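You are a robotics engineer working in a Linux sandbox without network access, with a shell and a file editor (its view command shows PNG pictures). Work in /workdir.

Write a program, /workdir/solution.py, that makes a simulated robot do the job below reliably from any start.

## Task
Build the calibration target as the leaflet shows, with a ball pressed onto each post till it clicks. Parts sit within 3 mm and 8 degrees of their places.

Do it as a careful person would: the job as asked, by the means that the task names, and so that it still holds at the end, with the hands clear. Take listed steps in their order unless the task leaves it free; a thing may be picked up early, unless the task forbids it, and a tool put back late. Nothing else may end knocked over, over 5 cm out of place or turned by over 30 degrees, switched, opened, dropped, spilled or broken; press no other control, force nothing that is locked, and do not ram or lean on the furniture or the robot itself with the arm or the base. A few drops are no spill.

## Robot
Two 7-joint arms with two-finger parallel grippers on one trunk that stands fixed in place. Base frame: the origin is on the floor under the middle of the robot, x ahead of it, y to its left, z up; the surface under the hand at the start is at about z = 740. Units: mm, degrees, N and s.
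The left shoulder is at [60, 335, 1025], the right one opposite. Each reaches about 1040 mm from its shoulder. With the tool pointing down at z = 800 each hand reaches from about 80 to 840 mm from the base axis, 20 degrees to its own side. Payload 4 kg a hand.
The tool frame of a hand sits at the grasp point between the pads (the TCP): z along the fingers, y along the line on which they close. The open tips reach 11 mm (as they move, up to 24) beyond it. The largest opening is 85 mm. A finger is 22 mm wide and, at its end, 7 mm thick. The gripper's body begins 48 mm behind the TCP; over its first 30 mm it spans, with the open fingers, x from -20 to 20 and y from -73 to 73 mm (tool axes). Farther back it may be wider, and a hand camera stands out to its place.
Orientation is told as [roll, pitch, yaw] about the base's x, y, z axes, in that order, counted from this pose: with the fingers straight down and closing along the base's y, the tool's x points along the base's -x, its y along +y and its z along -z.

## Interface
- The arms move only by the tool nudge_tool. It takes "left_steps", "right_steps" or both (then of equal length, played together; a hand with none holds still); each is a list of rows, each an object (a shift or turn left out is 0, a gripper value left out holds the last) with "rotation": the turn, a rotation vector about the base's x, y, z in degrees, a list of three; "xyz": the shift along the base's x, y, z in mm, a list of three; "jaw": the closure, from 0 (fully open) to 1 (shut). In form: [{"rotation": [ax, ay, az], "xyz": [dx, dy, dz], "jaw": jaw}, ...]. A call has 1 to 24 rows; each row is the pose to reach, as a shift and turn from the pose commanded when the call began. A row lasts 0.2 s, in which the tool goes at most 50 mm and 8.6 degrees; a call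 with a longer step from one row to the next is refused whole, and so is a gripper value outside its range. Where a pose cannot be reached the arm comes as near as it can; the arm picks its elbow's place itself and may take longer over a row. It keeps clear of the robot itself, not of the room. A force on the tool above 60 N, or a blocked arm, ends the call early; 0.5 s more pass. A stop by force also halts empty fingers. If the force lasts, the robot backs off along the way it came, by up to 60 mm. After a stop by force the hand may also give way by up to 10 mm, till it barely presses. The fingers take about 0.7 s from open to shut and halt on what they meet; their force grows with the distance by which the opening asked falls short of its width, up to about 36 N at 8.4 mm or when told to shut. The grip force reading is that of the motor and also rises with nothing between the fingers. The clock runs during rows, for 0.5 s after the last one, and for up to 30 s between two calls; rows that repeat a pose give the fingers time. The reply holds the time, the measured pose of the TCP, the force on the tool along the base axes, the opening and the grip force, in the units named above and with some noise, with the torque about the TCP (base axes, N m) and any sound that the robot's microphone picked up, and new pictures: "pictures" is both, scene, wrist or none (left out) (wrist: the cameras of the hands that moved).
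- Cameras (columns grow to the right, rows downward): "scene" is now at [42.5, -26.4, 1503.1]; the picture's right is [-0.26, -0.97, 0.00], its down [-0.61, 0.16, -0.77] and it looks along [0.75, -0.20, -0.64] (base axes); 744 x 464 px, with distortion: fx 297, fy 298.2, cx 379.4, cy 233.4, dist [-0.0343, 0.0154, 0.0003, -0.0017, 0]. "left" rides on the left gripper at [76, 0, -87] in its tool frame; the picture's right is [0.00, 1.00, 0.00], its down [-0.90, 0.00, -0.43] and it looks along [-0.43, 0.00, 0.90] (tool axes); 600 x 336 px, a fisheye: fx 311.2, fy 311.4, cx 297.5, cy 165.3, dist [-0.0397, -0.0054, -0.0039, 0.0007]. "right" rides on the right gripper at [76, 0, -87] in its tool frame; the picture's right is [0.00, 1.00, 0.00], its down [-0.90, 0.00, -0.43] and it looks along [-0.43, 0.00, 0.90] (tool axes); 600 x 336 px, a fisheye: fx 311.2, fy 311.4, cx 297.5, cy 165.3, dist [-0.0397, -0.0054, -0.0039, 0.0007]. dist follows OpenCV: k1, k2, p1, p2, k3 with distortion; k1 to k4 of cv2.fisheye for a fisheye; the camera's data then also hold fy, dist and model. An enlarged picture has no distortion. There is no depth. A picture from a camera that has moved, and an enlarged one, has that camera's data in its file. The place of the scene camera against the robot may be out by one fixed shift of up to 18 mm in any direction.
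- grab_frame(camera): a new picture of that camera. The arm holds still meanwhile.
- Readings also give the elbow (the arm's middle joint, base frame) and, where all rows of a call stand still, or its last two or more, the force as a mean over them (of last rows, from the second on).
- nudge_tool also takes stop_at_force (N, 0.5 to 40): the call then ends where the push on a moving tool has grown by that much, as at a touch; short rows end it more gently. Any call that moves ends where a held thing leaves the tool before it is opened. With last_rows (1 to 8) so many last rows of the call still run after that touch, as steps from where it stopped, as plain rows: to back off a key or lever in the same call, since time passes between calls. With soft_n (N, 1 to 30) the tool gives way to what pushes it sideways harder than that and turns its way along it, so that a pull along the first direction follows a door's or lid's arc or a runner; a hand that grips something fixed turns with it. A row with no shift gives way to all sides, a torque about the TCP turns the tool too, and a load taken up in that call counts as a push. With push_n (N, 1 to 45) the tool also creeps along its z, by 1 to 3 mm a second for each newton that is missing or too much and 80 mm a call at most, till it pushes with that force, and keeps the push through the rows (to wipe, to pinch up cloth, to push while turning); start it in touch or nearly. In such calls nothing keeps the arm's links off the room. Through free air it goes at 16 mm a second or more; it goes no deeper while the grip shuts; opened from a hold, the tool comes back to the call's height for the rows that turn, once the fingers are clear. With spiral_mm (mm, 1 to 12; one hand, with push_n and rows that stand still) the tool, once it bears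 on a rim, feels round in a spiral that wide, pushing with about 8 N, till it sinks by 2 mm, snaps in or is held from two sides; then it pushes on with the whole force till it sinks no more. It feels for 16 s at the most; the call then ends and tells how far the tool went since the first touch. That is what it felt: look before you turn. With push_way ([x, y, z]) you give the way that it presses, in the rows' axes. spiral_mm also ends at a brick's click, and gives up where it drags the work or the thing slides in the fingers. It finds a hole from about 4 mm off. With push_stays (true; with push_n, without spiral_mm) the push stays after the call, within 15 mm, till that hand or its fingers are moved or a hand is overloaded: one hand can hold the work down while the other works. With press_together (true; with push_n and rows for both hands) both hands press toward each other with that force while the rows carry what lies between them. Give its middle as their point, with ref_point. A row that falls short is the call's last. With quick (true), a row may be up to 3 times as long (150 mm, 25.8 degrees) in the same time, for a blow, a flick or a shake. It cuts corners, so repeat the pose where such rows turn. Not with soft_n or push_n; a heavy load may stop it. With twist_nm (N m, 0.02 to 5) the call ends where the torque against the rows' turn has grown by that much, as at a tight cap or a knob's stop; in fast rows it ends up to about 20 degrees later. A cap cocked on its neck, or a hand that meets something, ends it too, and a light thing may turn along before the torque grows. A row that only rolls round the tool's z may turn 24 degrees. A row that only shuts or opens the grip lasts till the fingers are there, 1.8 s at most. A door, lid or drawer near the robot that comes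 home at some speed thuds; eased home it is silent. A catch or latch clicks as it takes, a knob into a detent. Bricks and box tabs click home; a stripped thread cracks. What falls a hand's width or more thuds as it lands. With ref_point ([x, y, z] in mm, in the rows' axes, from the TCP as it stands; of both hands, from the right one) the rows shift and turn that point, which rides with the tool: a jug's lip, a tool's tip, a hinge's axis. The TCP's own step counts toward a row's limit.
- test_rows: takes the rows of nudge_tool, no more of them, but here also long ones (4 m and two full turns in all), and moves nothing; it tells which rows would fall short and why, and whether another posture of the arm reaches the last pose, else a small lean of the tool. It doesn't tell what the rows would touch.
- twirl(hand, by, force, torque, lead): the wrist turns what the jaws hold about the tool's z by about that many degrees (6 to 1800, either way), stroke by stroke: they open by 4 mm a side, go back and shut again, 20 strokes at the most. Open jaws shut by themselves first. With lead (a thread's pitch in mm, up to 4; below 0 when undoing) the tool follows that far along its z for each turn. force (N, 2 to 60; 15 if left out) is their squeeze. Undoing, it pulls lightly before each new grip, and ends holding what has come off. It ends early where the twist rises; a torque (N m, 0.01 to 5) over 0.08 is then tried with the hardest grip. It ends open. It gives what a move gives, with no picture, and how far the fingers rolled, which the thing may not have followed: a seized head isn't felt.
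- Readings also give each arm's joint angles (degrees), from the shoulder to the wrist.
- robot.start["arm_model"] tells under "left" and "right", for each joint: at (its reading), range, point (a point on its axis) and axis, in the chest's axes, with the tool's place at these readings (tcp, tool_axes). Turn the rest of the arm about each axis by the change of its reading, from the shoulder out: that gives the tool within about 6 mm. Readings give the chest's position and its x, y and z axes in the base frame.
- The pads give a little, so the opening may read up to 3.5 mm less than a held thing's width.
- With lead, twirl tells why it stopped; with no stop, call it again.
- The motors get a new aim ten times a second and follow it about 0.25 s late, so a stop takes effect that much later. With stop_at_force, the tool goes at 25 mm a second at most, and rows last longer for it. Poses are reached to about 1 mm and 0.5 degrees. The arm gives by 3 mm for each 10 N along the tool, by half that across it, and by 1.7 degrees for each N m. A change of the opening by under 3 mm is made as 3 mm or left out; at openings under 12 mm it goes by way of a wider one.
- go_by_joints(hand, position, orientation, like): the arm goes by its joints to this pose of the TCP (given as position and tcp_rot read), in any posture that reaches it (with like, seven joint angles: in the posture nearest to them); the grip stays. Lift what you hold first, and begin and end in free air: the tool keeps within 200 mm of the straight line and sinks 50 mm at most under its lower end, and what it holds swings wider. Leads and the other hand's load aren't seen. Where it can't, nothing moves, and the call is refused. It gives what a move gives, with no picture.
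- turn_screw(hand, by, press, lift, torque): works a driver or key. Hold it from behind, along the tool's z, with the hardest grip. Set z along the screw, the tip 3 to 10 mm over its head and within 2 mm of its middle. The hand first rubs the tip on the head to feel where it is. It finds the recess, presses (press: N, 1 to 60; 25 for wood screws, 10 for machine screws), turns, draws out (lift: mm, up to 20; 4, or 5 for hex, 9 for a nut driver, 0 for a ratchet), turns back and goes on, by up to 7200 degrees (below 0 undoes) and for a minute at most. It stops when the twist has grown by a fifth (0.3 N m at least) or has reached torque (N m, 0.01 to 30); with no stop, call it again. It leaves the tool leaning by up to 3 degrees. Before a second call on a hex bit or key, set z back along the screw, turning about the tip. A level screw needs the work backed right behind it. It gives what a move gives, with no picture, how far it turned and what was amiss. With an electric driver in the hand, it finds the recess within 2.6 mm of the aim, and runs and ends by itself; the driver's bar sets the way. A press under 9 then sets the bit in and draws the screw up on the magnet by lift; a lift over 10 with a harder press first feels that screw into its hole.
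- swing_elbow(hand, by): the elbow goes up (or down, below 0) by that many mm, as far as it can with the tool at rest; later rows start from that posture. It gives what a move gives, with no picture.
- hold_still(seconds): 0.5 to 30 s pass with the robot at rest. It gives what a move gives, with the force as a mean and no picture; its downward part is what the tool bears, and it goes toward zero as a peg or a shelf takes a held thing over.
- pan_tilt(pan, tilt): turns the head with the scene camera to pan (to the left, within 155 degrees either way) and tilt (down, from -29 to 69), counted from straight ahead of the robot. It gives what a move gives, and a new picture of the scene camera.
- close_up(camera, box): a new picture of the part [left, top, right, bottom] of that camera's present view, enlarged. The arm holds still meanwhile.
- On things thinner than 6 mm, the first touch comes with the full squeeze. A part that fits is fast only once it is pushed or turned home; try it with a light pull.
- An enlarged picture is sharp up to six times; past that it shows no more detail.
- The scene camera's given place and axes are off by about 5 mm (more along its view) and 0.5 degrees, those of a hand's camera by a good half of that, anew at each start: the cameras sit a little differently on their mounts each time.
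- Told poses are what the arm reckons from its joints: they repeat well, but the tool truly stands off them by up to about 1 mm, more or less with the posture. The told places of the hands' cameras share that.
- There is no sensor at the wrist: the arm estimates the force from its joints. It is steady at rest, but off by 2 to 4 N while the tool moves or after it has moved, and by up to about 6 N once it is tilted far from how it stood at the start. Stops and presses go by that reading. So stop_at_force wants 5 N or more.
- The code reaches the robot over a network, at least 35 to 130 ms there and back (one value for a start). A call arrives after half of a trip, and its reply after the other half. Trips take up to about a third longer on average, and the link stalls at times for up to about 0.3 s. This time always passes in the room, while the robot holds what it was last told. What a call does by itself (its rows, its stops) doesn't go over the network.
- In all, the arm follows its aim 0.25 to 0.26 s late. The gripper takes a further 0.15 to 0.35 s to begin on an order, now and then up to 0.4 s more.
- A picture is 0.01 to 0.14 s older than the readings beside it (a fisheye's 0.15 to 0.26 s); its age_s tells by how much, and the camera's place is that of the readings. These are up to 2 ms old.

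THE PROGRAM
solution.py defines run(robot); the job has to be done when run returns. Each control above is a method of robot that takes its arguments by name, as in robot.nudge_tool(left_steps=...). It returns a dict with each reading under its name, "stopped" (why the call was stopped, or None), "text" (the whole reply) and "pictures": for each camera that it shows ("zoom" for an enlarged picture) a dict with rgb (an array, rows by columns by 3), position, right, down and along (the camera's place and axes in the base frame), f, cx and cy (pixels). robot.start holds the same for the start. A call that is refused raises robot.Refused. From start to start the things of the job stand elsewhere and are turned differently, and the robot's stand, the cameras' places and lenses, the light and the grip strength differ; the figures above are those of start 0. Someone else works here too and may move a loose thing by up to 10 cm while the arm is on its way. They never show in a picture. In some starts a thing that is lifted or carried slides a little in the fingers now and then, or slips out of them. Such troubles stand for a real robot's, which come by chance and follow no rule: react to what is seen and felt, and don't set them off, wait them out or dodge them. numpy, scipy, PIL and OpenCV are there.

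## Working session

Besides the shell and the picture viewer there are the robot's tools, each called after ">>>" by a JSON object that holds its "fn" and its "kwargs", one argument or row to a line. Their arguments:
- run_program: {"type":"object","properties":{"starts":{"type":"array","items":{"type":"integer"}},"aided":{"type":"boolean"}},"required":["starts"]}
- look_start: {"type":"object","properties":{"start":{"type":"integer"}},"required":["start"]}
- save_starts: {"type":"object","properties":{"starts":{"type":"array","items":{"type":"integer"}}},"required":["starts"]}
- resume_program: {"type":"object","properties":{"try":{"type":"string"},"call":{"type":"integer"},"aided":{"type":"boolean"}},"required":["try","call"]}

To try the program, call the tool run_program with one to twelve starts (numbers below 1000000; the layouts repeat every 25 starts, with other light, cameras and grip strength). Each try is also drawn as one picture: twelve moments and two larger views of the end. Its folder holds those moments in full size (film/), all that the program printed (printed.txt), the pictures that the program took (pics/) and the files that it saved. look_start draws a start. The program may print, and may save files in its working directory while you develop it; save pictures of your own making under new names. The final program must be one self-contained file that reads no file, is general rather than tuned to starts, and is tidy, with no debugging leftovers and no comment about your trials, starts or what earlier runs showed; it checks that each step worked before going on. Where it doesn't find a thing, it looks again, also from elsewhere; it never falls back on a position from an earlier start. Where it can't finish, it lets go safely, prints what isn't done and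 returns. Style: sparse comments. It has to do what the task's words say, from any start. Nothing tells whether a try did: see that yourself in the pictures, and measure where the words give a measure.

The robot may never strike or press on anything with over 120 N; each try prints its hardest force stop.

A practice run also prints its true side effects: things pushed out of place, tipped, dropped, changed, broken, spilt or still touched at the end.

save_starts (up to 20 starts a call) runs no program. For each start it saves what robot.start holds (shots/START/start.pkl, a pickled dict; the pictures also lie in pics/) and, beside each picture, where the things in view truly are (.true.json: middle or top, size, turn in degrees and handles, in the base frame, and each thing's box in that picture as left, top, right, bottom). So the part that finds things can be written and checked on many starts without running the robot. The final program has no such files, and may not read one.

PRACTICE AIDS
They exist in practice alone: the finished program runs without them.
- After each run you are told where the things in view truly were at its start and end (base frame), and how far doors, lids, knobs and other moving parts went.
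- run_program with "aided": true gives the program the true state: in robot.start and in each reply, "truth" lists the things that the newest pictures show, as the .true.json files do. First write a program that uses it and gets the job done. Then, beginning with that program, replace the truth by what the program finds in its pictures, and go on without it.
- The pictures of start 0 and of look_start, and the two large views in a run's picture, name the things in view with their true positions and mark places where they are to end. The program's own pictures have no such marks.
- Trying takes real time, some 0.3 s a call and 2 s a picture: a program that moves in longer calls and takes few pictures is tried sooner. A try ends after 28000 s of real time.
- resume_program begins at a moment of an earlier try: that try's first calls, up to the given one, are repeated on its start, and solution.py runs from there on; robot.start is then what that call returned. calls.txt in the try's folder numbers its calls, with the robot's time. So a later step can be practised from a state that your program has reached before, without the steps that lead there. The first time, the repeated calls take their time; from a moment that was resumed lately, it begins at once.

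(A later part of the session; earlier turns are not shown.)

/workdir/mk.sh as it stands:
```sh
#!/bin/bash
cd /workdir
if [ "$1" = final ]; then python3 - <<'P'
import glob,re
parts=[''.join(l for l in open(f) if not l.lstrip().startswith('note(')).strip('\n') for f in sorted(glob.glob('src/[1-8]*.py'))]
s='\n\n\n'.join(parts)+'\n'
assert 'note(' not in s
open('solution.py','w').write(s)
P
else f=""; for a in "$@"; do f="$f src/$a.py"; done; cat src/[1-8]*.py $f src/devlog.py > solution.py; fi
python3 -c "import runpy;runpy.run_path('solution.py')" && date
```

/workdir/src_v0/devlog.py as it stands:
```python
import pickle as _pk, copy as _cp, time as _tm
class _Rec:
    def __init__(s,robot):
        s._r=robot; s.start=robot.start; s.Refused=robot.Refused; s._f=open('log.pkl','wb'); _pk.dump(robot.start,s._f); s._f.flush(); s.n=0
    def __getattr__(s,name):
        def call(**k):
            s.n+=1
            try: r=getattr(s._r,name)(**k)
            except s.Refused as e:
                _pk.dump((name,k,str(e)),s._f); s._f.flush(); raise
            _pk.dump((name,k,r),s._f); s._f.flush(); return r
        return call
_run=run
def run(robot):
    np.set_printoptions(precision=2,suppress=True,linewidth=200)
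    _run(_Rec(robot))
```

```bash
cd /workdir && cat src/50_plan.py; cat src/devlog.py
```

```text
# ---------------------------------------------------------------- planning

CEILING = TABLE + 130


class Thing:
    """A shape at a pose that may be off sideways by doubt (mm)."""

    def __init__(self, name, T, doubt=0.0):
        self.name, self.shape, self.T, self.doubt, self.seen_from = name, SHAPES[name], T, doubt, np.zeros(3)

    @property
    def middle(self):
        return place(self.T, self.shape.middle)

    @property
    def top(self):
        return place(self.T, self.shape.points)[:, 2].max()

    def box(self, margin):
        return place(self.T, corners(self.shape.points.min(0) - margin, self.shape.points.max(0) + margin))


class Relief:
    """A map of heights over the table."""
    CELL, CORNER, SIZE = 2.0, np.array([100.0, -850.0]), (550, 850)

    def __init__(self, things, ground=None):
        self.maps = {0: np.full(self.SIZE, TABLE, np.float32) if ground is None else ground.copy()}
        for thing in things:
            for solid in thing.shape.cover:
                self.add(solid, thing.T, thing.doubt)

    @classmethod
    def cells(cls, points):
        index = np.clip(np.round((points[..., :2] - cls.CORNER) / cls.CELL).astype(int), 0, np.array(cls.SIZE) - 1)
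        return index[..., 0], index[..., 1]

    def add(self, solid, T, doubt):
        points = place(T, solid.points)
        rows, columns = self.cells(np.array([points.min(0) - doubt - 2, points.max(0) + doubt + 2]))
        window = np.s_[rows[0]:rows[1] + 1, columns[0]:columns[1] + 1]
        xy = np.stack(np.mgrid[window], -1) * self.CELL + self.CORNER
        planes = solid.planes @ inv(T)
        under = planes[:, 2] < -1e-4
        z = -(xy @ planes[:, :2].T + planes[:, 3]) / np.where(under, planes[:, 2], np.maximum(planes[:, 2], 1e-6))
        top = z[..., ~under].min(-1)
        top = np.where(top >= z[..., under].max(-1), top, 0).astype(np.float32)
        self.maps[0][window] = np.maximum(self.maps[0][window], spread(top, doubt / self.CELL))

    def height(self, points, margin=0):
        if margin not in self.maps:
            self.maps[margin] = spread(self.maps[0], margin / self.CELL)
        return self.maps[margin][self.cells(points)]

    def rise(self, points, margin):
        """How far the points have to go up to clear all that lies within the margin beside them."""
        return (self.height(points, margin) - points[..., 2]).max(-1)

    def hand_rise(self, T, opening, margin):
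        pads, rest = hand_skin(opening)
        return np.maximum(self.rise(place(T, pads), margin) + 1.6, self.rise(place(T, rest), margin + 5) + 6)


class Grip:
    """Tool poses in a part's frame that close on it squarely, and the points of it that the pads may bear on."""

    def __init__(self, width, poses, touch, gap=GAP, cost=0.0):
        self.width, self.poses, self.touch, self.cost = width, poses, touch, cost
        self.opening = min(width + 2 * gap, FULL_OPENING)

    def depth(self, grasp, points):
        """How deep these points of the part lie inside the pads' outline, in mm."""
        q = place(inv(grasp), points)
        return np.minimum(11 - np.abs(q[..., 0]), tip_depth(self.width) - q[..., 2])

    def hold(self, grasp):
        return self.depth(grasp, self.touch).max(-1)


def grasps(name, width, yaws, bite, slide=0.0):
    poses = []
    for lean in np.arange(-180, 180, 7.5):
        R = turn(Y * lean) @ DOWN
        droop = max(-bite * R[2, 2], 0) + 11 * abs(R[2, 0])
        if name == "ball":
            heights = [0.0] if abs(lean) < 70 else []
        elif name == "tile":
            heights = [POCKET_DEPTH + 2.2 + droop, 2.5 + droop] if abs(lean) <= 60 else [TILE_HEIGHT / 2]
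        else:
            height = max(FOOT_HEIGHT + 2.5 + droop, POSTS[name][0] - (30 if abs(lean) <= 60 else 42) + slide)
            heights = [height] if abs(lean) < 160 else []
        for height in heights:
            poses.append(pose(R=turn(yaws[:, None] * Z)) @ pose(Z * height - R[:, 2] * (tip_depth(width) - bite), R))
    return np.concatenate(poses)


@functools.cache
def grips(name):
    """The usual way to hold a part, and those for tight spots."""
    if name == "ball":
        width, touch, yaws, bite = 2 * BALL_RADIUS, np.zeros((1, 3)), np.arange(0, 360, 7.5), 10.0
    elif name == "tile":
        touch = np.vstack([at_height(np.vstack([disc(7, 8), [0, 0]]), z) for z in (3, 9, 15)])
        width, yaws, bite = np.ptp(TILE_OUTLINE), np.arange(0, 360, 90), 4.0
    else:
        touch = np.arange(FOOT_HEIGHT + 3, POSTS[name][0] - PIN_LENGTH - 3)[:, None] * Z
        width, yaws, bite = 2 * SHAFT_RADIUS, np.r_[0:360:15, -5, 5, 175, 185], 7.0
    usual = grasps(name, width, yaws, bite)
    found = [Grip(width, usual, touch), Grip(width, usual, touch, 3.5, 4.0)]
    if name == "ball":
        found.append(Grip(width, np.concatenate([grasps(name, width, yaws, shallow) for shallow in (7.0, 4.5)]), touch, cost=1.0))
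    if name in POSTS:
        found.append(Grip(width, np.concatenate([grasps(name, width, yaws, bite, s) for s in (-22, 18)]), touch, 5.0, 4.0))
        length = POSTS[name][0]
        if length < FULL_OPENING - 8:
            ends = [pose(Z * length / 2, turn(Z * roll) @ turn(X * side)) @ pose([x, 0, bite - tip_depth(length)])
                    for roll in np.arange(0, 360, 5) for side in (90, -90) for x in (-6, -3, 0, 3, 6)]
            found.append(Grip(length, np.array(ends), Z[None] * length / 2))
    return found


def lean_of(T):
    return angle(T[..., :3, 2], -Z)


def aloft(T, points):
    """Tool poses raised till these points of the tool's frame are all above the ceiling."""
    return shifted(T, np.maximum(CEILING - place(T, points)[..., 2].min(-1), 30)[..., None] * Z)


def strain(arm, T, lift=0.0):
    """A cost that grows near the arm's limits, at these poses and above them."""
    ease = np.minimum(arm.ease(T), arm.ease(shifted(T, np.multiply.outer(lift, Z))) + 5)
    cost = np.where(ease > 6, (np.maximum(28 - ease, 0) / 12) ** 2, np.inf)
    for failed in arm.unreached:
        cost += 8 * ((np.linalg.norm(T[..., :2, 3] - failed[:2, 3], axis=-1) < 70) & (twist(T, failed) < 30))
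    return cost


def crowding(relief, T, opening):
    """A cost for the hand at these poses that grows as things come near it."""
    return sum(np.where(relief.hand_rise(T, opening, margin) > 0.5, cost, 0)
               for margin, cost in ((2, np.inf), (4, 2.0), (8, 0.7), (14, 0.3)))


Plan = collections.namedtuple("Plan", "cost arm grip grasp goal")


def free_grasps(part, relief, arms):
    """The grasps that can be had on a part where it lies: arm, grip, tool poses in the part's frame and their costs."""
    frame, options = part.T, []
    if part.name == "ball":
        frame = pose(part.T[:3, 3], turn(Z * np.degrees(np.arctan2(part.T[1, 2], part.T[0, 2]))))
    elif part.name in POSTS:
        frame = turned(part.T, [np.degrees(np.arctan2(part.T[2, 1], part.T[2, 0]))])[0]
    for grip in grips(part.name):
        picks = frame @ grip.poses
        picks = picks[(np.abs(picks[:, 2, 1]) < (0.5 if part.name == "tile" else 0.14)) & (lean_of(picks) < 68)]
        picks = picks[np.max([arm.ease(picks) for arm in arms], 0) > 3]
        picks = shifted(picks, np.maximum(relief.hand_rise(picks, grip.opening, 2), 0)[:, None] * Z)
        picks = picks[grip.hold(inv(part.T) @ picks) > 2.4]
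        found = inv(part.T) @ picks
        cost = crowding(relief, picks, grip.opening) + np.maximum(6.5 - grip.hold(found), 0) * 0.6 + (lean_of(picks) / 35) ** 2
        cost += grip.cost + np.where(np.abs(found[:, 2, 1]) > 0.75, 4, 0)
        if part.name in POSTS:
            foot = part.shape.solids[0].samples[::4]
            proud = np.abs(found[:, :3, 1] @ (foot - part.shape.middle).T) > grip.width / 2 + 0.7
            cost[(proud & (grip.depth(found, foot) > -1)).any(1)] = np.inf
            cost += np.maximum(25 - angle(place(found, CAMERA_MOUNT[:3, 3][None])[:, 0] - part.shape.middle, Z), 0) / 12
        options += [(arm, grip, found, cost + strain(arm, picks, CEILING - TABLE)) for arm in arms]
    return options


def best_plan(part, options, goals, goal_costs, relief, most_lean):
    """The cheapest way to take a part to one of the goal poses in one of these grasps, if there is one."""
    best = None
    for arm, grip, held, held_costs in options:
        worthwhile = held_costs < (best.cost if best else np.inf)
        held, held_costs = held[worthwhile], held_costs[worthwhile]
        upward = np.einsum("gk,hkj->hgj", goals[:, 2, :3], held[:, :3, :3])
        lean = np.degrees(np.arccos(np.clip(-upward[..., 2], -1, 1)))
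        i, j = np.nonzero((lean <= most_lean) & (np.abs(upward[..., 1]) < 0.14))
        cost = held_costs[i] + np.broadcast_to(goal_costs, len(goals))[j] + (lean[i, j] / 25) ** 2
        order = np.argsort(cost)[:30000]
        puts = goals[j[order]] @ held[i[order]]
        cost = cost[order] + strain(arm, puts, np.maximum(CEILING - goals[j[order], 2, 3], 40))
        cost += np.abs(arm.roll(puts) - arm.roll(part.T @ held)[i[order]]) / 150
        ranked = np.argsort(cost)[:min(np.isfinite(cost).sum(), 3000)]
        for first in range(0, len(ranked), 100):
            batch = ranked[first:first + 100]
            if best and cost[batch[0]] > best.cost:
                break
            total = cost[batch] + crowding(relief, puts[batch], min(grip.width + 2 * GAP, FULL_OPENING))
            if total.min() < (best.cost if best else np.inf):
                k = order[batch[total.argmin()]]
                best = Plan(total.min(), arm, grip, held[i[k]], goals[j[k]])
    return best


def righting_cost(part, poses, relief, arms):
    """About what it would cost to take a tipped part at these poses, leaning toward its foot."""
    foot = unit(-poses[:, :3, 2] * [1, 1, 0])
    lean = np.minimum(tilt(poses) / 2 + 8, 56)[:, None]
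    R = turn(np.cross(foot, Z) * lean) @ turn(np.degrees(np.arctan2(foot[:, 1], foot[:, 0]))[:, None] * Z) @ DOWN
    picks = pose(place(poses, part.shape.middle[None])[:, 0] - 18 * R[:, :, 2] + 10 * Z, R)
    return np.min([strain(arm, T, CEILING - TABLE) + crowding(relief, T, 40) for arm in arms for T in turned(picks, (0, 180))], 0)


def resting_places(part, relief, arms):
    """Poses on free spots of the table from which a part is easier to take than now, and their costs."""
    spots = at_height(np.mgrid[380:621:30, -450:451:30].reshape(2, -1).T, TABLE)
    cost = np.linalg.norm(spots - part.middle, axis=1) / 400 + np.abs(spots[:, 0] - 450) / 150
    cost += sum(np.where(relief.height(spots, margin) > TABLE, fine, 0) for margin, fine in ((50, np.inf), (70, 1), (90, 0.5)))
    chosen = []
    while len(chosen) < 6 and np.isfinite(cost.min()):
        chosen.append((spots[cost.argmin()], cost.min()))
        cost[np.linalg.norm(spots - chosen[-1][0], axis=1) < 110] = np.inf
    if not chosen:
        raise Trouble("there is no room on the table")
    lies = [(np.eye(3), 0.0)]
    if tilt(part.T) > 35:
        axis, now = unit(np.cross(part.T[:3, 2], Z)), tilt(part.T)
        tilts = [(92, 17.0)] if part.name in POSTS else [(now, 17.0)]
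        if part.name == "ball":
            tilts += [(left, fine) for left, fine in ((10, 2.0), (20, 5.0), (100, 9.0)) if left < now - 20]
        lies += [(turn(axis * (now - left)) @ part.T[:3, :3], fine) for left, fine in tilts]
    goals, costs = [], []
    for (R, fine), (spot, spot_cost) in itertools.product(lies, chosen):
        poses = pose(R=turn(np.arange(0, 360, 15)[:, None] * Z) @ R)
        offset = place(poses, part.shape.middle[None])[:, 0] * [1, 1, 0] + Z * (part.shape.body @ R[2]).min()
        goals.append(shifted(poses, spot - offset))
        costs.append(fine + spot_cost + (2 * righting_cost(part, goals[-1], relief, arms) if fine > 6 else np.zeros(len(poses))))
    goals, costs = np.concatenate(goals), np.concatenate(costs)
    unchanged = (np.linalg.norm(goals[:, :3, 3] - part.T[:3, 3], axis=1) < 50) & (twist(goals, part.T) < 30)
    return goals[~unchanged], costs[~unchanged]


def attitudes(leans, step):
    return np.array([R @ turn(Z * (yaw - heading(R))) @ DOWN for R in leaning(leans, step) for yaw in range(0, 360, 15)])


ATTITUDES = attitudes((15, 30), 45)


def fingertips_on(point, R):
    """Tool poses that put the lowest edge of the shut fingertips on a point."""
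    toe = np.clip(-50 * R[..., 2, :] * [1, 1, 0], [-5, -2, 0], [5, 2, 0]) + Z * (tip_depth(0) - 6)
    return pose(point + Z * 6 - (R @ toe[..., None])[..., 0], R)


def drag_shifts(part, around, arms):
    """Free shifts of a low part along the table, with costs that tell how hard it is to grip after them."""
    body = place(part.T, skin(part.shape.cover, 5.0))
    ways = unit(at_height(disc(1, 24), 0)) @ turn(Z * np.degrees(np.arctan2(part.T[1, 2], part.T[0, 2]))).T
    if part.name == "blue":
        ways = ways[::6]
    room = cv2.distanceTransform((around.maps[0] < body[:, 2].min() + 3).astype(np.uint8), cv2.DIST_L2, 3) * Relief.CELL
    touching, found = (room[Relief.cells(body)] == 0).mean(), []
    for length in (15, 30, 50, 75, 105, 140):
        left = room[Relief.cells(body + np.linspace(0.1, 1, 10)[:, None, None, None] * length * ways[:, None])]
        clear = (left == 0).mean(-1).max(0) <= touching
        ways, left = ways[clear], np.minimum(left[-1, clear], 30).mean(-1)
        unease = (30 - left) / 6 + np.abs(part.middle[0] + length * ways[:, 0] - 450) / 60 + length / 60
        for k in np.argsort(unease)[:8]:
            moved = Thing(part.name, shifted(part.T, length * ways[k]), 1.0)
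            options = free_grasps(moved, Relief([moved], around.maps[0]), arms)
            cost = min(costs.min(initial=25) for *_, costs in options)
            found.append((cost + unease[k], length * ways[k]))
    return sorted(found, key=lambda item: item[0])


def best_drag(part, relief, arms):
    """An arm, a pose of its shut fingertips on top of a low part, and a stroke that draws the part into the open."""
    tops = part.middle[None]
    if part.name == "blue":
        tops = np.vstack([tops, place(part.T, Z[None] * FOOT_HEIGHT / 2)])
    tops = np.c_[tops[:, :2], Relief([part]).height(tops)]
    R = attitudes((15, 30, 42, 54), 30)
    R = R[np.isfinite(np.min([strain(arm, fingertips_on(tops[0], R)) for arm in arms], 0))]
    soles = np.where(np.abs(R[:, 2, :2]) < 0.1, [5, 7], 0)
    best = np.inf, None
    for shift_cost, shift in drag_shifts(part, relief, arms):
        way, length = unit(shift), np.linalg.norm(shift)
        rolls = part.name == "ball" or (part.name == "blue" and abs(way @ part.T[:3, 2]) < 0.5)
        grasp = np.sum(np.abs(way @ R[:, :, :2]) * soles, 1) + 4
        for top, offset in itertools.product(tops, (0, -3, 3, 6) if rolls else (0, -3, 3)):
            if shift_cost > best[0]:
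                return best[1]
            # A part that rolls goes half as far as the fingertips, and only till they leave its top.
            gain = np.clip(offset + grasp, 0.1, length) if rolls else np.full(len(grasp), length)
            starts = fingertips_on(top - offset * (way if rolls else np.cross(Z, way)), R)
            strokes = (1 + rolls) * gain[:, None] * way
            poses = np.array([shifted(starts, strokes * s) for s in np.linspace(0, 1, 5)])
            cost = shift_cost + length / gain / 2 + (lean_of(starts) / 20) ** 2
            cost += np.where(rolls & (offset > grasp), np.inf, abs(offset) / 6)
            for arm in arms:
                total = cost + strain(arm, poses[::4], CEILING - TABLE).max(0)
                hopeful = np.argsort(total)[:min(np.sum(total < best[0]), 60)]
                total = total[hopeful] + sum(np.where(relief.hand_rise(poses[:, hopeful], 0, margin).max(0) > 0, fine, 0)
                                             for margin, fine in ((0, np.inf), (2, 4), (4, 1)))
                if total.min(initial=np.inf) < best[0]:
                    best = total.min(), (arm, starts[hopeful[total.argmin()]], strokes[hopeful[total.argmin()]])
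    if best[1] is None:
        raise Trouble(f"the {part.name} part can be neither gripped nor drawn out")
    return best[1]


def viewpoints(arm, point, distance, sights, relief, most_slant=42):
    """Tool poses, lines of sight and costs for seeing a point at these angles (aside, down) from the tool's z."""
    rays = np.concatenate([ATTITUDES @ turn(Y * -pitch) @ turn(X * aside) @ Z for aside, pitch in sights])
    R = np.tile(ATTITUDES, (len(sights), 1, 1))
    R, rays = R[angle(rays, -Z) < most_slant], rays[angle(rays, -Z) < most_slant]
    T = pose(point - R @ CAMERA_MOUNT[:3, 3], R)
    points = np.vstack(hand_skin(FULL_OPENING))[::5]
    away = np.maximum((CEILING + 5 - place(T, points)[..., 2].min(-1)) / -rays[:, 2], distance)
    T = shifted(T, -rays * away[:, None])
    cost = strain(arm, T) + (lean_of(T) / 25) ** 2 + (away - distance) / 100
    cost += np.linalg.norm(T[:, :3, 3] - arm.pose[:3, 3], axis=1) / 1500
    cost += np.where(relief.rise(point - rays[:, None] * np.arange(25, 260, 4)[:, None], 4) > 0, 3, 0)
    cost[relief.rise(place(T, points), 26) > -15] = np.inf
    best = np.argsort(cost)[:np.isfinite(cost).sum()]
    return T[best], rays[best], cost[best]


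def two_sides(arm, point, relief):
    """A cost, and two tool poses that show a point from well apart."""
    T, rays, cost = (found[:300] for found in viewpoints(arm, point, 200, [(-28, 14), (28, 14), (0, 8), (0, 38)], relief))
    if not len(T):
        return np.inf, T
    apart = angle(rays[:, None], rays)
    total = cost[:, None] + cost + (np.maximum(55 - apart, 0) / 10) ** 2 + twist(T[:, None], T) / 60
    return total.min(), T[list(np.unravel_index(total.argmin(), total.shape))]


def four_sides(arm, point, relief):
    """A cost, and tool poses that show a point slantwise from all round."""
    T, rays, cost = viewpoints(arm, point, 200, [(-43, 26), (43, 26), (-28, 24), (28, 24), (0, 38), (0, 46)], relief, 62)
    if not len(T):
        return np.inf, T
    total = cost + (angle(at_height(ngon(4, 1.1, 45), -1)[:, None], rays) / 10) ** 2
    return total.min(1).sum(), T[np.unique(total.argmin(1))]


def route(arm, goal, relief, level, step):
    """Tool poses to the goal: up till hand and load are above the level, across, and down."""
    start = arm.pose
    points = np.vstack(hand_skin(round(arm.opening)) + ((place(arm.held, arm.part.shape.points),) if arm.part else ()))
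    for back in (0, 70, 140, 220):
        for lift in (0, 25, 50, 75, 105, 150):
            ends = [shifted(T, Z * max(level + lift - place(T, points)[:, 2].min(), 0)) for T in (start, goal)]
            inner = [arm.drawn_in(T, back) for T in ends]
            ends = [arm.drawn_in(T, 0) for T in ends]
            poses = arm.path(start, [ends[0], inner[0], inner[1], ends[1], goal], step)
            swept = place(np.concatenate([between(a, b, step=15, step_turn=4) for a, b in zip([start, *poses], poses)]), points)
            sideways = np.minimum(*(np.linalg.norm((swept - place(T, points))[..., :2], axis=-1).max(-1) for T in (start, goal)))
            low = np.where(sideways > 12, level - 12 - swept[..., 2].min(-1), 0).max()
            blocked = max(np.where(sideways > 12, relief.rise(swept, 6) + 5, 0).max(),
                          np.where(sideways > 60, relief.rise(swept, 26) + 10, 0).max())
            if max(low, blocked) <= 0 and arm.ease(poses, roll=False).min() > -2:
                return poses
    raise Trouble(f"no free way for the {arm.name} hand")




import pickle as _pk, time as _tm
_N=[0,None,_tm.time()]
def show(T): return f"{T[:3,3].round(1)} yaw {heading(T):.1f} tilt {tilt(T):.1f}"
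def att(T): return f"{lean_of(T):.0f}/{lean_and_yaw(T[:3,:3])[1]:.0f}"
def rel(arm,T):
    a=arm.pose; g=inv(a)@T; m=arm.part.shape.middle
    return f"{(place(g,m)-place(arm.held,m)).round(1)}{turn_of(g[:3,:3]@arm.held[:3,:3].T).round(1)}"
def note(*a):
    s=' '.join(map(str,(_N[0],*a))).replace('np.float64','').replace('np.float32','')
    if _N[1]: _N[1].write(s+'\n'); _N[1].flush()
    else: print(s)
class _Rec:
    def __init__(s,robot):
        s._r=robot; s.start=robot.start; s.Refused=robot.Refused; s._f=open('log.pkl','wb'); _pk.dump(robot.start,s._f); s._f.flush()
    def __getattr__(s,name):
        def call(**k):
            _N[0]+=1
            try: r=getattr(s._r,name)(**k)
            except s.Refused as e:
                _pk.dump((name,k,str(e)),s._f); s._f.flush(); raise
            q=dict(r)
            if q.get('pictures'): q['pictures']={c:{a:b for a,b in p.items() if a!='rgb'} for c,p in r['pictures'].items()}
            _pk.dump((name,k,q),s._f); s._f.flush(); return r
        return call
_run=run
def run(robot):
    np.set_printoptions(precision=2,suppress=True,linewidth=200,legacy='1.25')
    _N[1]=open('notes.txt','w')
    _run(_Rec(robot))
    note('real',round(_tm.time()-_N[2]),'cpu',round(_tm.process_time()))
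```

```bash
cd /workdir && cp solution.py final_1800.py && cat > solution.py <<'E'
def run(robot):
    s = robot.start
    for h in ("left", "right"):
        print(h, s[h + "_gripper_width"], s[h + "_gripper_force"], s[h + "_position"])
    print(s.get("text", "")[:600])
    for h in ("left", "right"):
        robot.grab_frame(camera=h)
    r = robot.hold_still(seconds=0.5)
    for h in ("left", "right"):
        print(h, r[h + "_gripper_width"], r[h + "_gripper_force"])
E
grep -n "TILE_OUTLINE\b" src/20_shapes.py src/10_base.py | head -3
```

```text
src/20_shapes.py:7:TILE_OUTLINE = np.array([[22.0, 22], [-22, 22], [-22, -10], [-10, -22], [22, -22]])
src/20_shapes.py:134:    return Shape("tile", [prism(TILE_OUTLINE, 0, TILE_HEIGHT, 3.0)],
src/20_shapes.py:135:                 [prism(grown(TILE_OUTLINE, 0.4), 0, TILE_HEIGHT + 0.4)], joined(squares))
```

>>> {"fn": "resume_program", "kwargs": {
  "try": "033_start401",
  "call": 58
}}

```text
start 401: the program ran to its end; ended at 114 s after 3 calls; force stops 0; side effects: none; picture: runs/034_start401/film.png
truly, at the start (base frame, mm): socket plate middle [617.0, 55.0, 751.0], turned -72.0 degrees; red post middle [600.0, 393.0, 770.0], turned -78.0 degrees; yellow post middle [787.0, 472.0, 748.0], turned 104.0 degrees; green post middle [593.0, 174.0, 754.0], turned -153.0 degrees; blue post middle [714.0, 315.0, 794.0], turned -78.0 degrees; chequered tile middle [767.0, -274.0, 758.0], turned 152.0 degrees; white gauge ball middle [494.0, -113.0, 753.0], turned 152.0 degrees; white gauge ball middle [778.0, 6.0, 753.0], turned 5.0 degrees; white gauge ball middle [608.0, -307.0, 762.0], turned -159.0 degrees; white gauge ball middle [589.0, -230.0, 762.0], turned 113.0 degrees; post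 board middle [655.0, 353.0, 748.0], turned -78.0 degrees; ball board middle [676.0, -224.0, 747.0], turned -87.0 degrees
truly, at the end (base frame, mm): socket plate middle [617.0, 55.0, 751.0], turned -72.0 degrees; red post middle [600.0, 393.0, 770.0], turned -78.0 degrees; yellow post middle [787.0, 472.0, 748.0], turned 104.0 degrees; green post middle [593.0, 174.0, 754.0], turned -153.0 degrees; blue post middle [714.0, 315.0, 794.0], turned -78.0 degrees; chequered tile middle [623.0, 45.0, 771.0], turned -76.0 degrees; white gauge ball middle [494.0, -113.0, 753.0], turned 152.0 degrees; white gauge ball middle [778.0, 6.0, 753.0], turned 5.0 degrees; white gauge ball middle [608.0, -307.0, 762.0], turned -159.0 degrees; white gauge ball middle [589.0, -230.0, 762.0], turned 113.0 degrees; calibration leaflet middle [908.0, 54.0, 873.0], turned -89.0 degrees; ball board middle [676.0, -224.0, 747.0], turned -87.0 degrees; post board middle [655.0, 353.0, 748.0], turned -78.0 degrees; green hose plug middle [406.0, 742.0, 756.0], turned 0.0 degrees; red hose plug middle [447.0, 742.0, 756.0], turned 0.0 degrees
left 85.2 0.0 [299.8, 569.8, 1059.9]
right 39.6 0.1 [618.2, 53.6, 812.5]
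time: 112.9
left_position: [299.8, 569.8, 1059.9]
left_tcp_rot: [-4.9, 17.2, 74.2]
left_wrist_force: [-0.5, -1.5, -1.3]
left_mean force: [-0.52, -1.52, -1.35]
left_wrist_torque: [0.19, 0.07, 0.22]
left_gripper_width: 85.2
left_gripper_force: 0.0
left_joint angles: [-89.7, 21.6, -50.1, 88.3, 2.7, 89.2, 144.7]
left_elbow: [53.1, 480.2, 1417.9]
right_position: [618.2, 53.6, 812.5]
right_tcp_rot: [0.1, 7.5, -71.4]
right_wrist_force: [-0.2, -0.8, 2.3]
right_mean force: [-0.23, -0.79, 2.34]
right_wrist_torque: [0.14, -0.07, -0.21]
right_gripper_width: 39.6
right_gripper_force: 0.1
right_joint angles
left 85.2 0.1
right 39.6 0.0
```

>>> {"fn": "resume_program", "kwargs": {
  "try": "033_start401",
  "call": 87
}}

```text
start 401: the program ran to its end; ended at 161 s after 3 calls; force stops 0; side effects: bp tile is still touched; picture: runs/035_start401/film.png
truly, at the start (base frame, mm): socket plate middle [617.0, 55.0, 751.0], turned -72.0 degrees; red post middle [600.0, 393.0, 770.0], turned -78.0 degrees; yellow post middle [787.0, 472.0, 748.0], turned 104.0 degrees; green post middle [593.0, 174.0, 754.0], turned -153.0 degrees; blue post middle [714.0, 315.0, 794.0], turned -78.0 degrees; chequered tile middle [767.0, -274.0, 758.0], turned 152.0 degrees; white gauge ball middle [494.0, -113.0, 753.0], turned 152.0 degrees; white gauge ball middle [778.0, 6.0, 753.0], turned 5.0 degrees; white gauge ball middle [608.0, -307.0, 762.0], turned -159.0 degrees; white gauge ball middle [589.0, -230.0, 762.0], turned 113.0 degrees; post board middle [655.0, 353.0, 748.0], turned -78.0 degrees; ball board middle [676.0, -224.0, 747.0], turned -87.0 degrees
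truly, at the end (base frame, mm): socket plate middle [617.0, 55.0, 751.0], turned -72.0 degrees; red post middle [600.0, 393.0, 770.0], turned -78.0 degrees; yellow post middle [787.0, 472.0, 748.0], turned 104.0 degrees; green post middle [593.0, 174.0, 754.0], turned -152.0 degrees; blue post middle [714.0, 315.0, 794.0], turned -78.0 degrees; chequered tile middle [623.0, 46.0, 791.0], turned -76.0 degrees; white gauge ball middle [494.0, -113.0, 753.0], turned 152.0 degrees; white gauge ball middle [778.0, 6.0, 753.0], turned 5.0 degrees; white gauge ball middle [608.0, -307.0, 762.0], turned -159.0 degrees; white gauge ball middle [589.0, -230.0, 762.0], turned 113.0 degrees; calibration leaflet middle [908.0, 54.0, 873.0], turned -89.0 degrees; ball board middle [676.0, -224.0, 747.0], turned -87.0 degrees; post board middle [655.0, 353.0, 748.0], turned -78.0 degrees
left 44.0 20.2 [623.0, 46.4, 811.3]
right 85.2 0.1 [300.4, -570.2, 1059.5]
time: 160.1
left_position: [623.0, 46.4, 811.3]
left_tcp_rot: [0.3, 0.0, 14.2]
left_wrist_force: [0.0, -1.9, -1.2]
left_mean force: [0.08, -1.92, -1.21]
left_wrist_torque: [0.13, 0.08, 0.23]
left_gripper_width: 44.0
left_gripper_force: 20.2
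left_joint angles: [9.6, 63.6, -44.8, 58.9, 41.9, 72.0, 116.7]
left_elbow: [431.1, 275.2, 1215.9]
right_position: [300.4, -570.2, 1059.5]
right_tcp_rot: [4.8, 17.1, -74.3]
right_wrist_force: [1.9, 0.0, 0.4]
right_mean force: [1.86, 0.02, 0.43]
right_wrist_torque: [-0.11, 0.35, -0.03]
right_gripper_width: 85.2
right_gripper_force: 0.1
right_joint angles: [-6
left 44.0 20.4
right 85.2 0.0
```

>>> {"fn": "resume_program", "kwargs": {
  "try": "033_start401",
  "call": 117
}}

```text
start 401: the program ran to its end; ended at 206 s after 3 calls; force stops 0; side effects: bp tile is still touched; picture: runs/036_start401/film.png
truly, at the start (base frame, mm): socket plate middle [617.0, 55.0, 751.0], turned -72.0 degrees; red post middle [600.0, 393.0, 770.0], turned -78.0 degrees; yellow post middle [787.0, 472.0, 748.0], turned 104.0 degrees; green post middle [593.0, 174.0, 754.0], turned -153.0 degrees; blue post middle [714.0, 315.0, 794.0], turned -78.0 degrees; chequered tile middle [767.0, -274.0, 758.0], turned 152.0 degrees; white gauge ball middle [494.0, -113.0, 753.0], turned 152.0 degrees; white gauge ball middle [778.0, 6.0, 753.0], turned 5.0 degrees; white gauge ball middle [608.0, -307.0, 762.0], turned -159.0 degrees; white gauge ball middle [589.0, -230.0, 762.0], turned 113.0 degrees; post board middle [655.0, 353.0, 748.0], turned -78.0 degrees; ball board middle [676.0, -224.0, 747.0], turned -87.0 degrees
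truly, at the end (base frame, mm): socket plate middle [617.0, 55.0, 751.0], turned -72.0 degrees; red post middle [600.0, 393.0, 770.0], turned -78.0 degrees; yellow post middle [787.0, 472.0, 748.0], turned 104.0 degrees; green post middle [593.0, 174.0, 754.0], turned -152.0 degrees; blue post middle [714.0, 315.0, 794.0], turned -78.0 degrees; chequered tile middle [618.0, 55.0, 792.0], turned -72.0 degrees; white gauge ball middle [494.0, -113.0, 753.0], turned 152.0 degrees; white gauge ball middle [778.0, 6.0, 753.0], turned 5.0 degrees; white gauge ball middle [608.0, -307.0, 762.0], turned -159.0 degrees; white gauge ball middle [589.0, -230.0, 762.0], turned 113.0 degrees; calibration leaflet middle [908.0, 54.0, 873.0], turned -89.0 degrees; ball board middle [676.0, -224.0, 747.0], turned -87.0 degrees; post board middle [655.0, 353.0, 748.0], turned -78.0 degrees
left 44.0 19.8 [617.2, 55.5, 812.3]
right 85.2 0.1 [300.5, -570.2, 1059.5]
time: 205.0
left_position: [617.2, 55.5, 812.3]
left_tcp_rot: [0.4, 0.0, -161.6]
left_wrist_force: [-0.7, -1.6, -1.7]
left_mean force: [-0.7, -1.58, -1.64]
left_wrist_torque: [0.16, 0.04, 0.11]
left_gripper_width: 44.0
left_gripper_force: 19.8
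left_joint angles: [20.9, 55.1, -11.2, 63.3, 10.0, 62.1, -50.4]
left_elbow: [384.1, 212.2, 1265.9]
right_position: [300.5, -570.2, 1059.5]
right_tcp_rot: [4.8, 17.1, -74.3]
right_wrist_force: [1.2, 0.4, -0.5]
right_mean force: [1.21, 0.37, -0.44]
right_wrist_torque: [0.07, 0.08, -0.1]
right_gripper_width: 85.2
right_gripper_force: 0.1
right_joint angles:
left 44.0 20.1
right 85.2 0.1
```

```bash
cd /workdir && ./mk.sh final && cmp solution.py final_1800.py && cmp solution.py runs/033_start401/solution.py && echo same
```

```text
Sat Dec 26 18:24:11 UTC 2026
same
```

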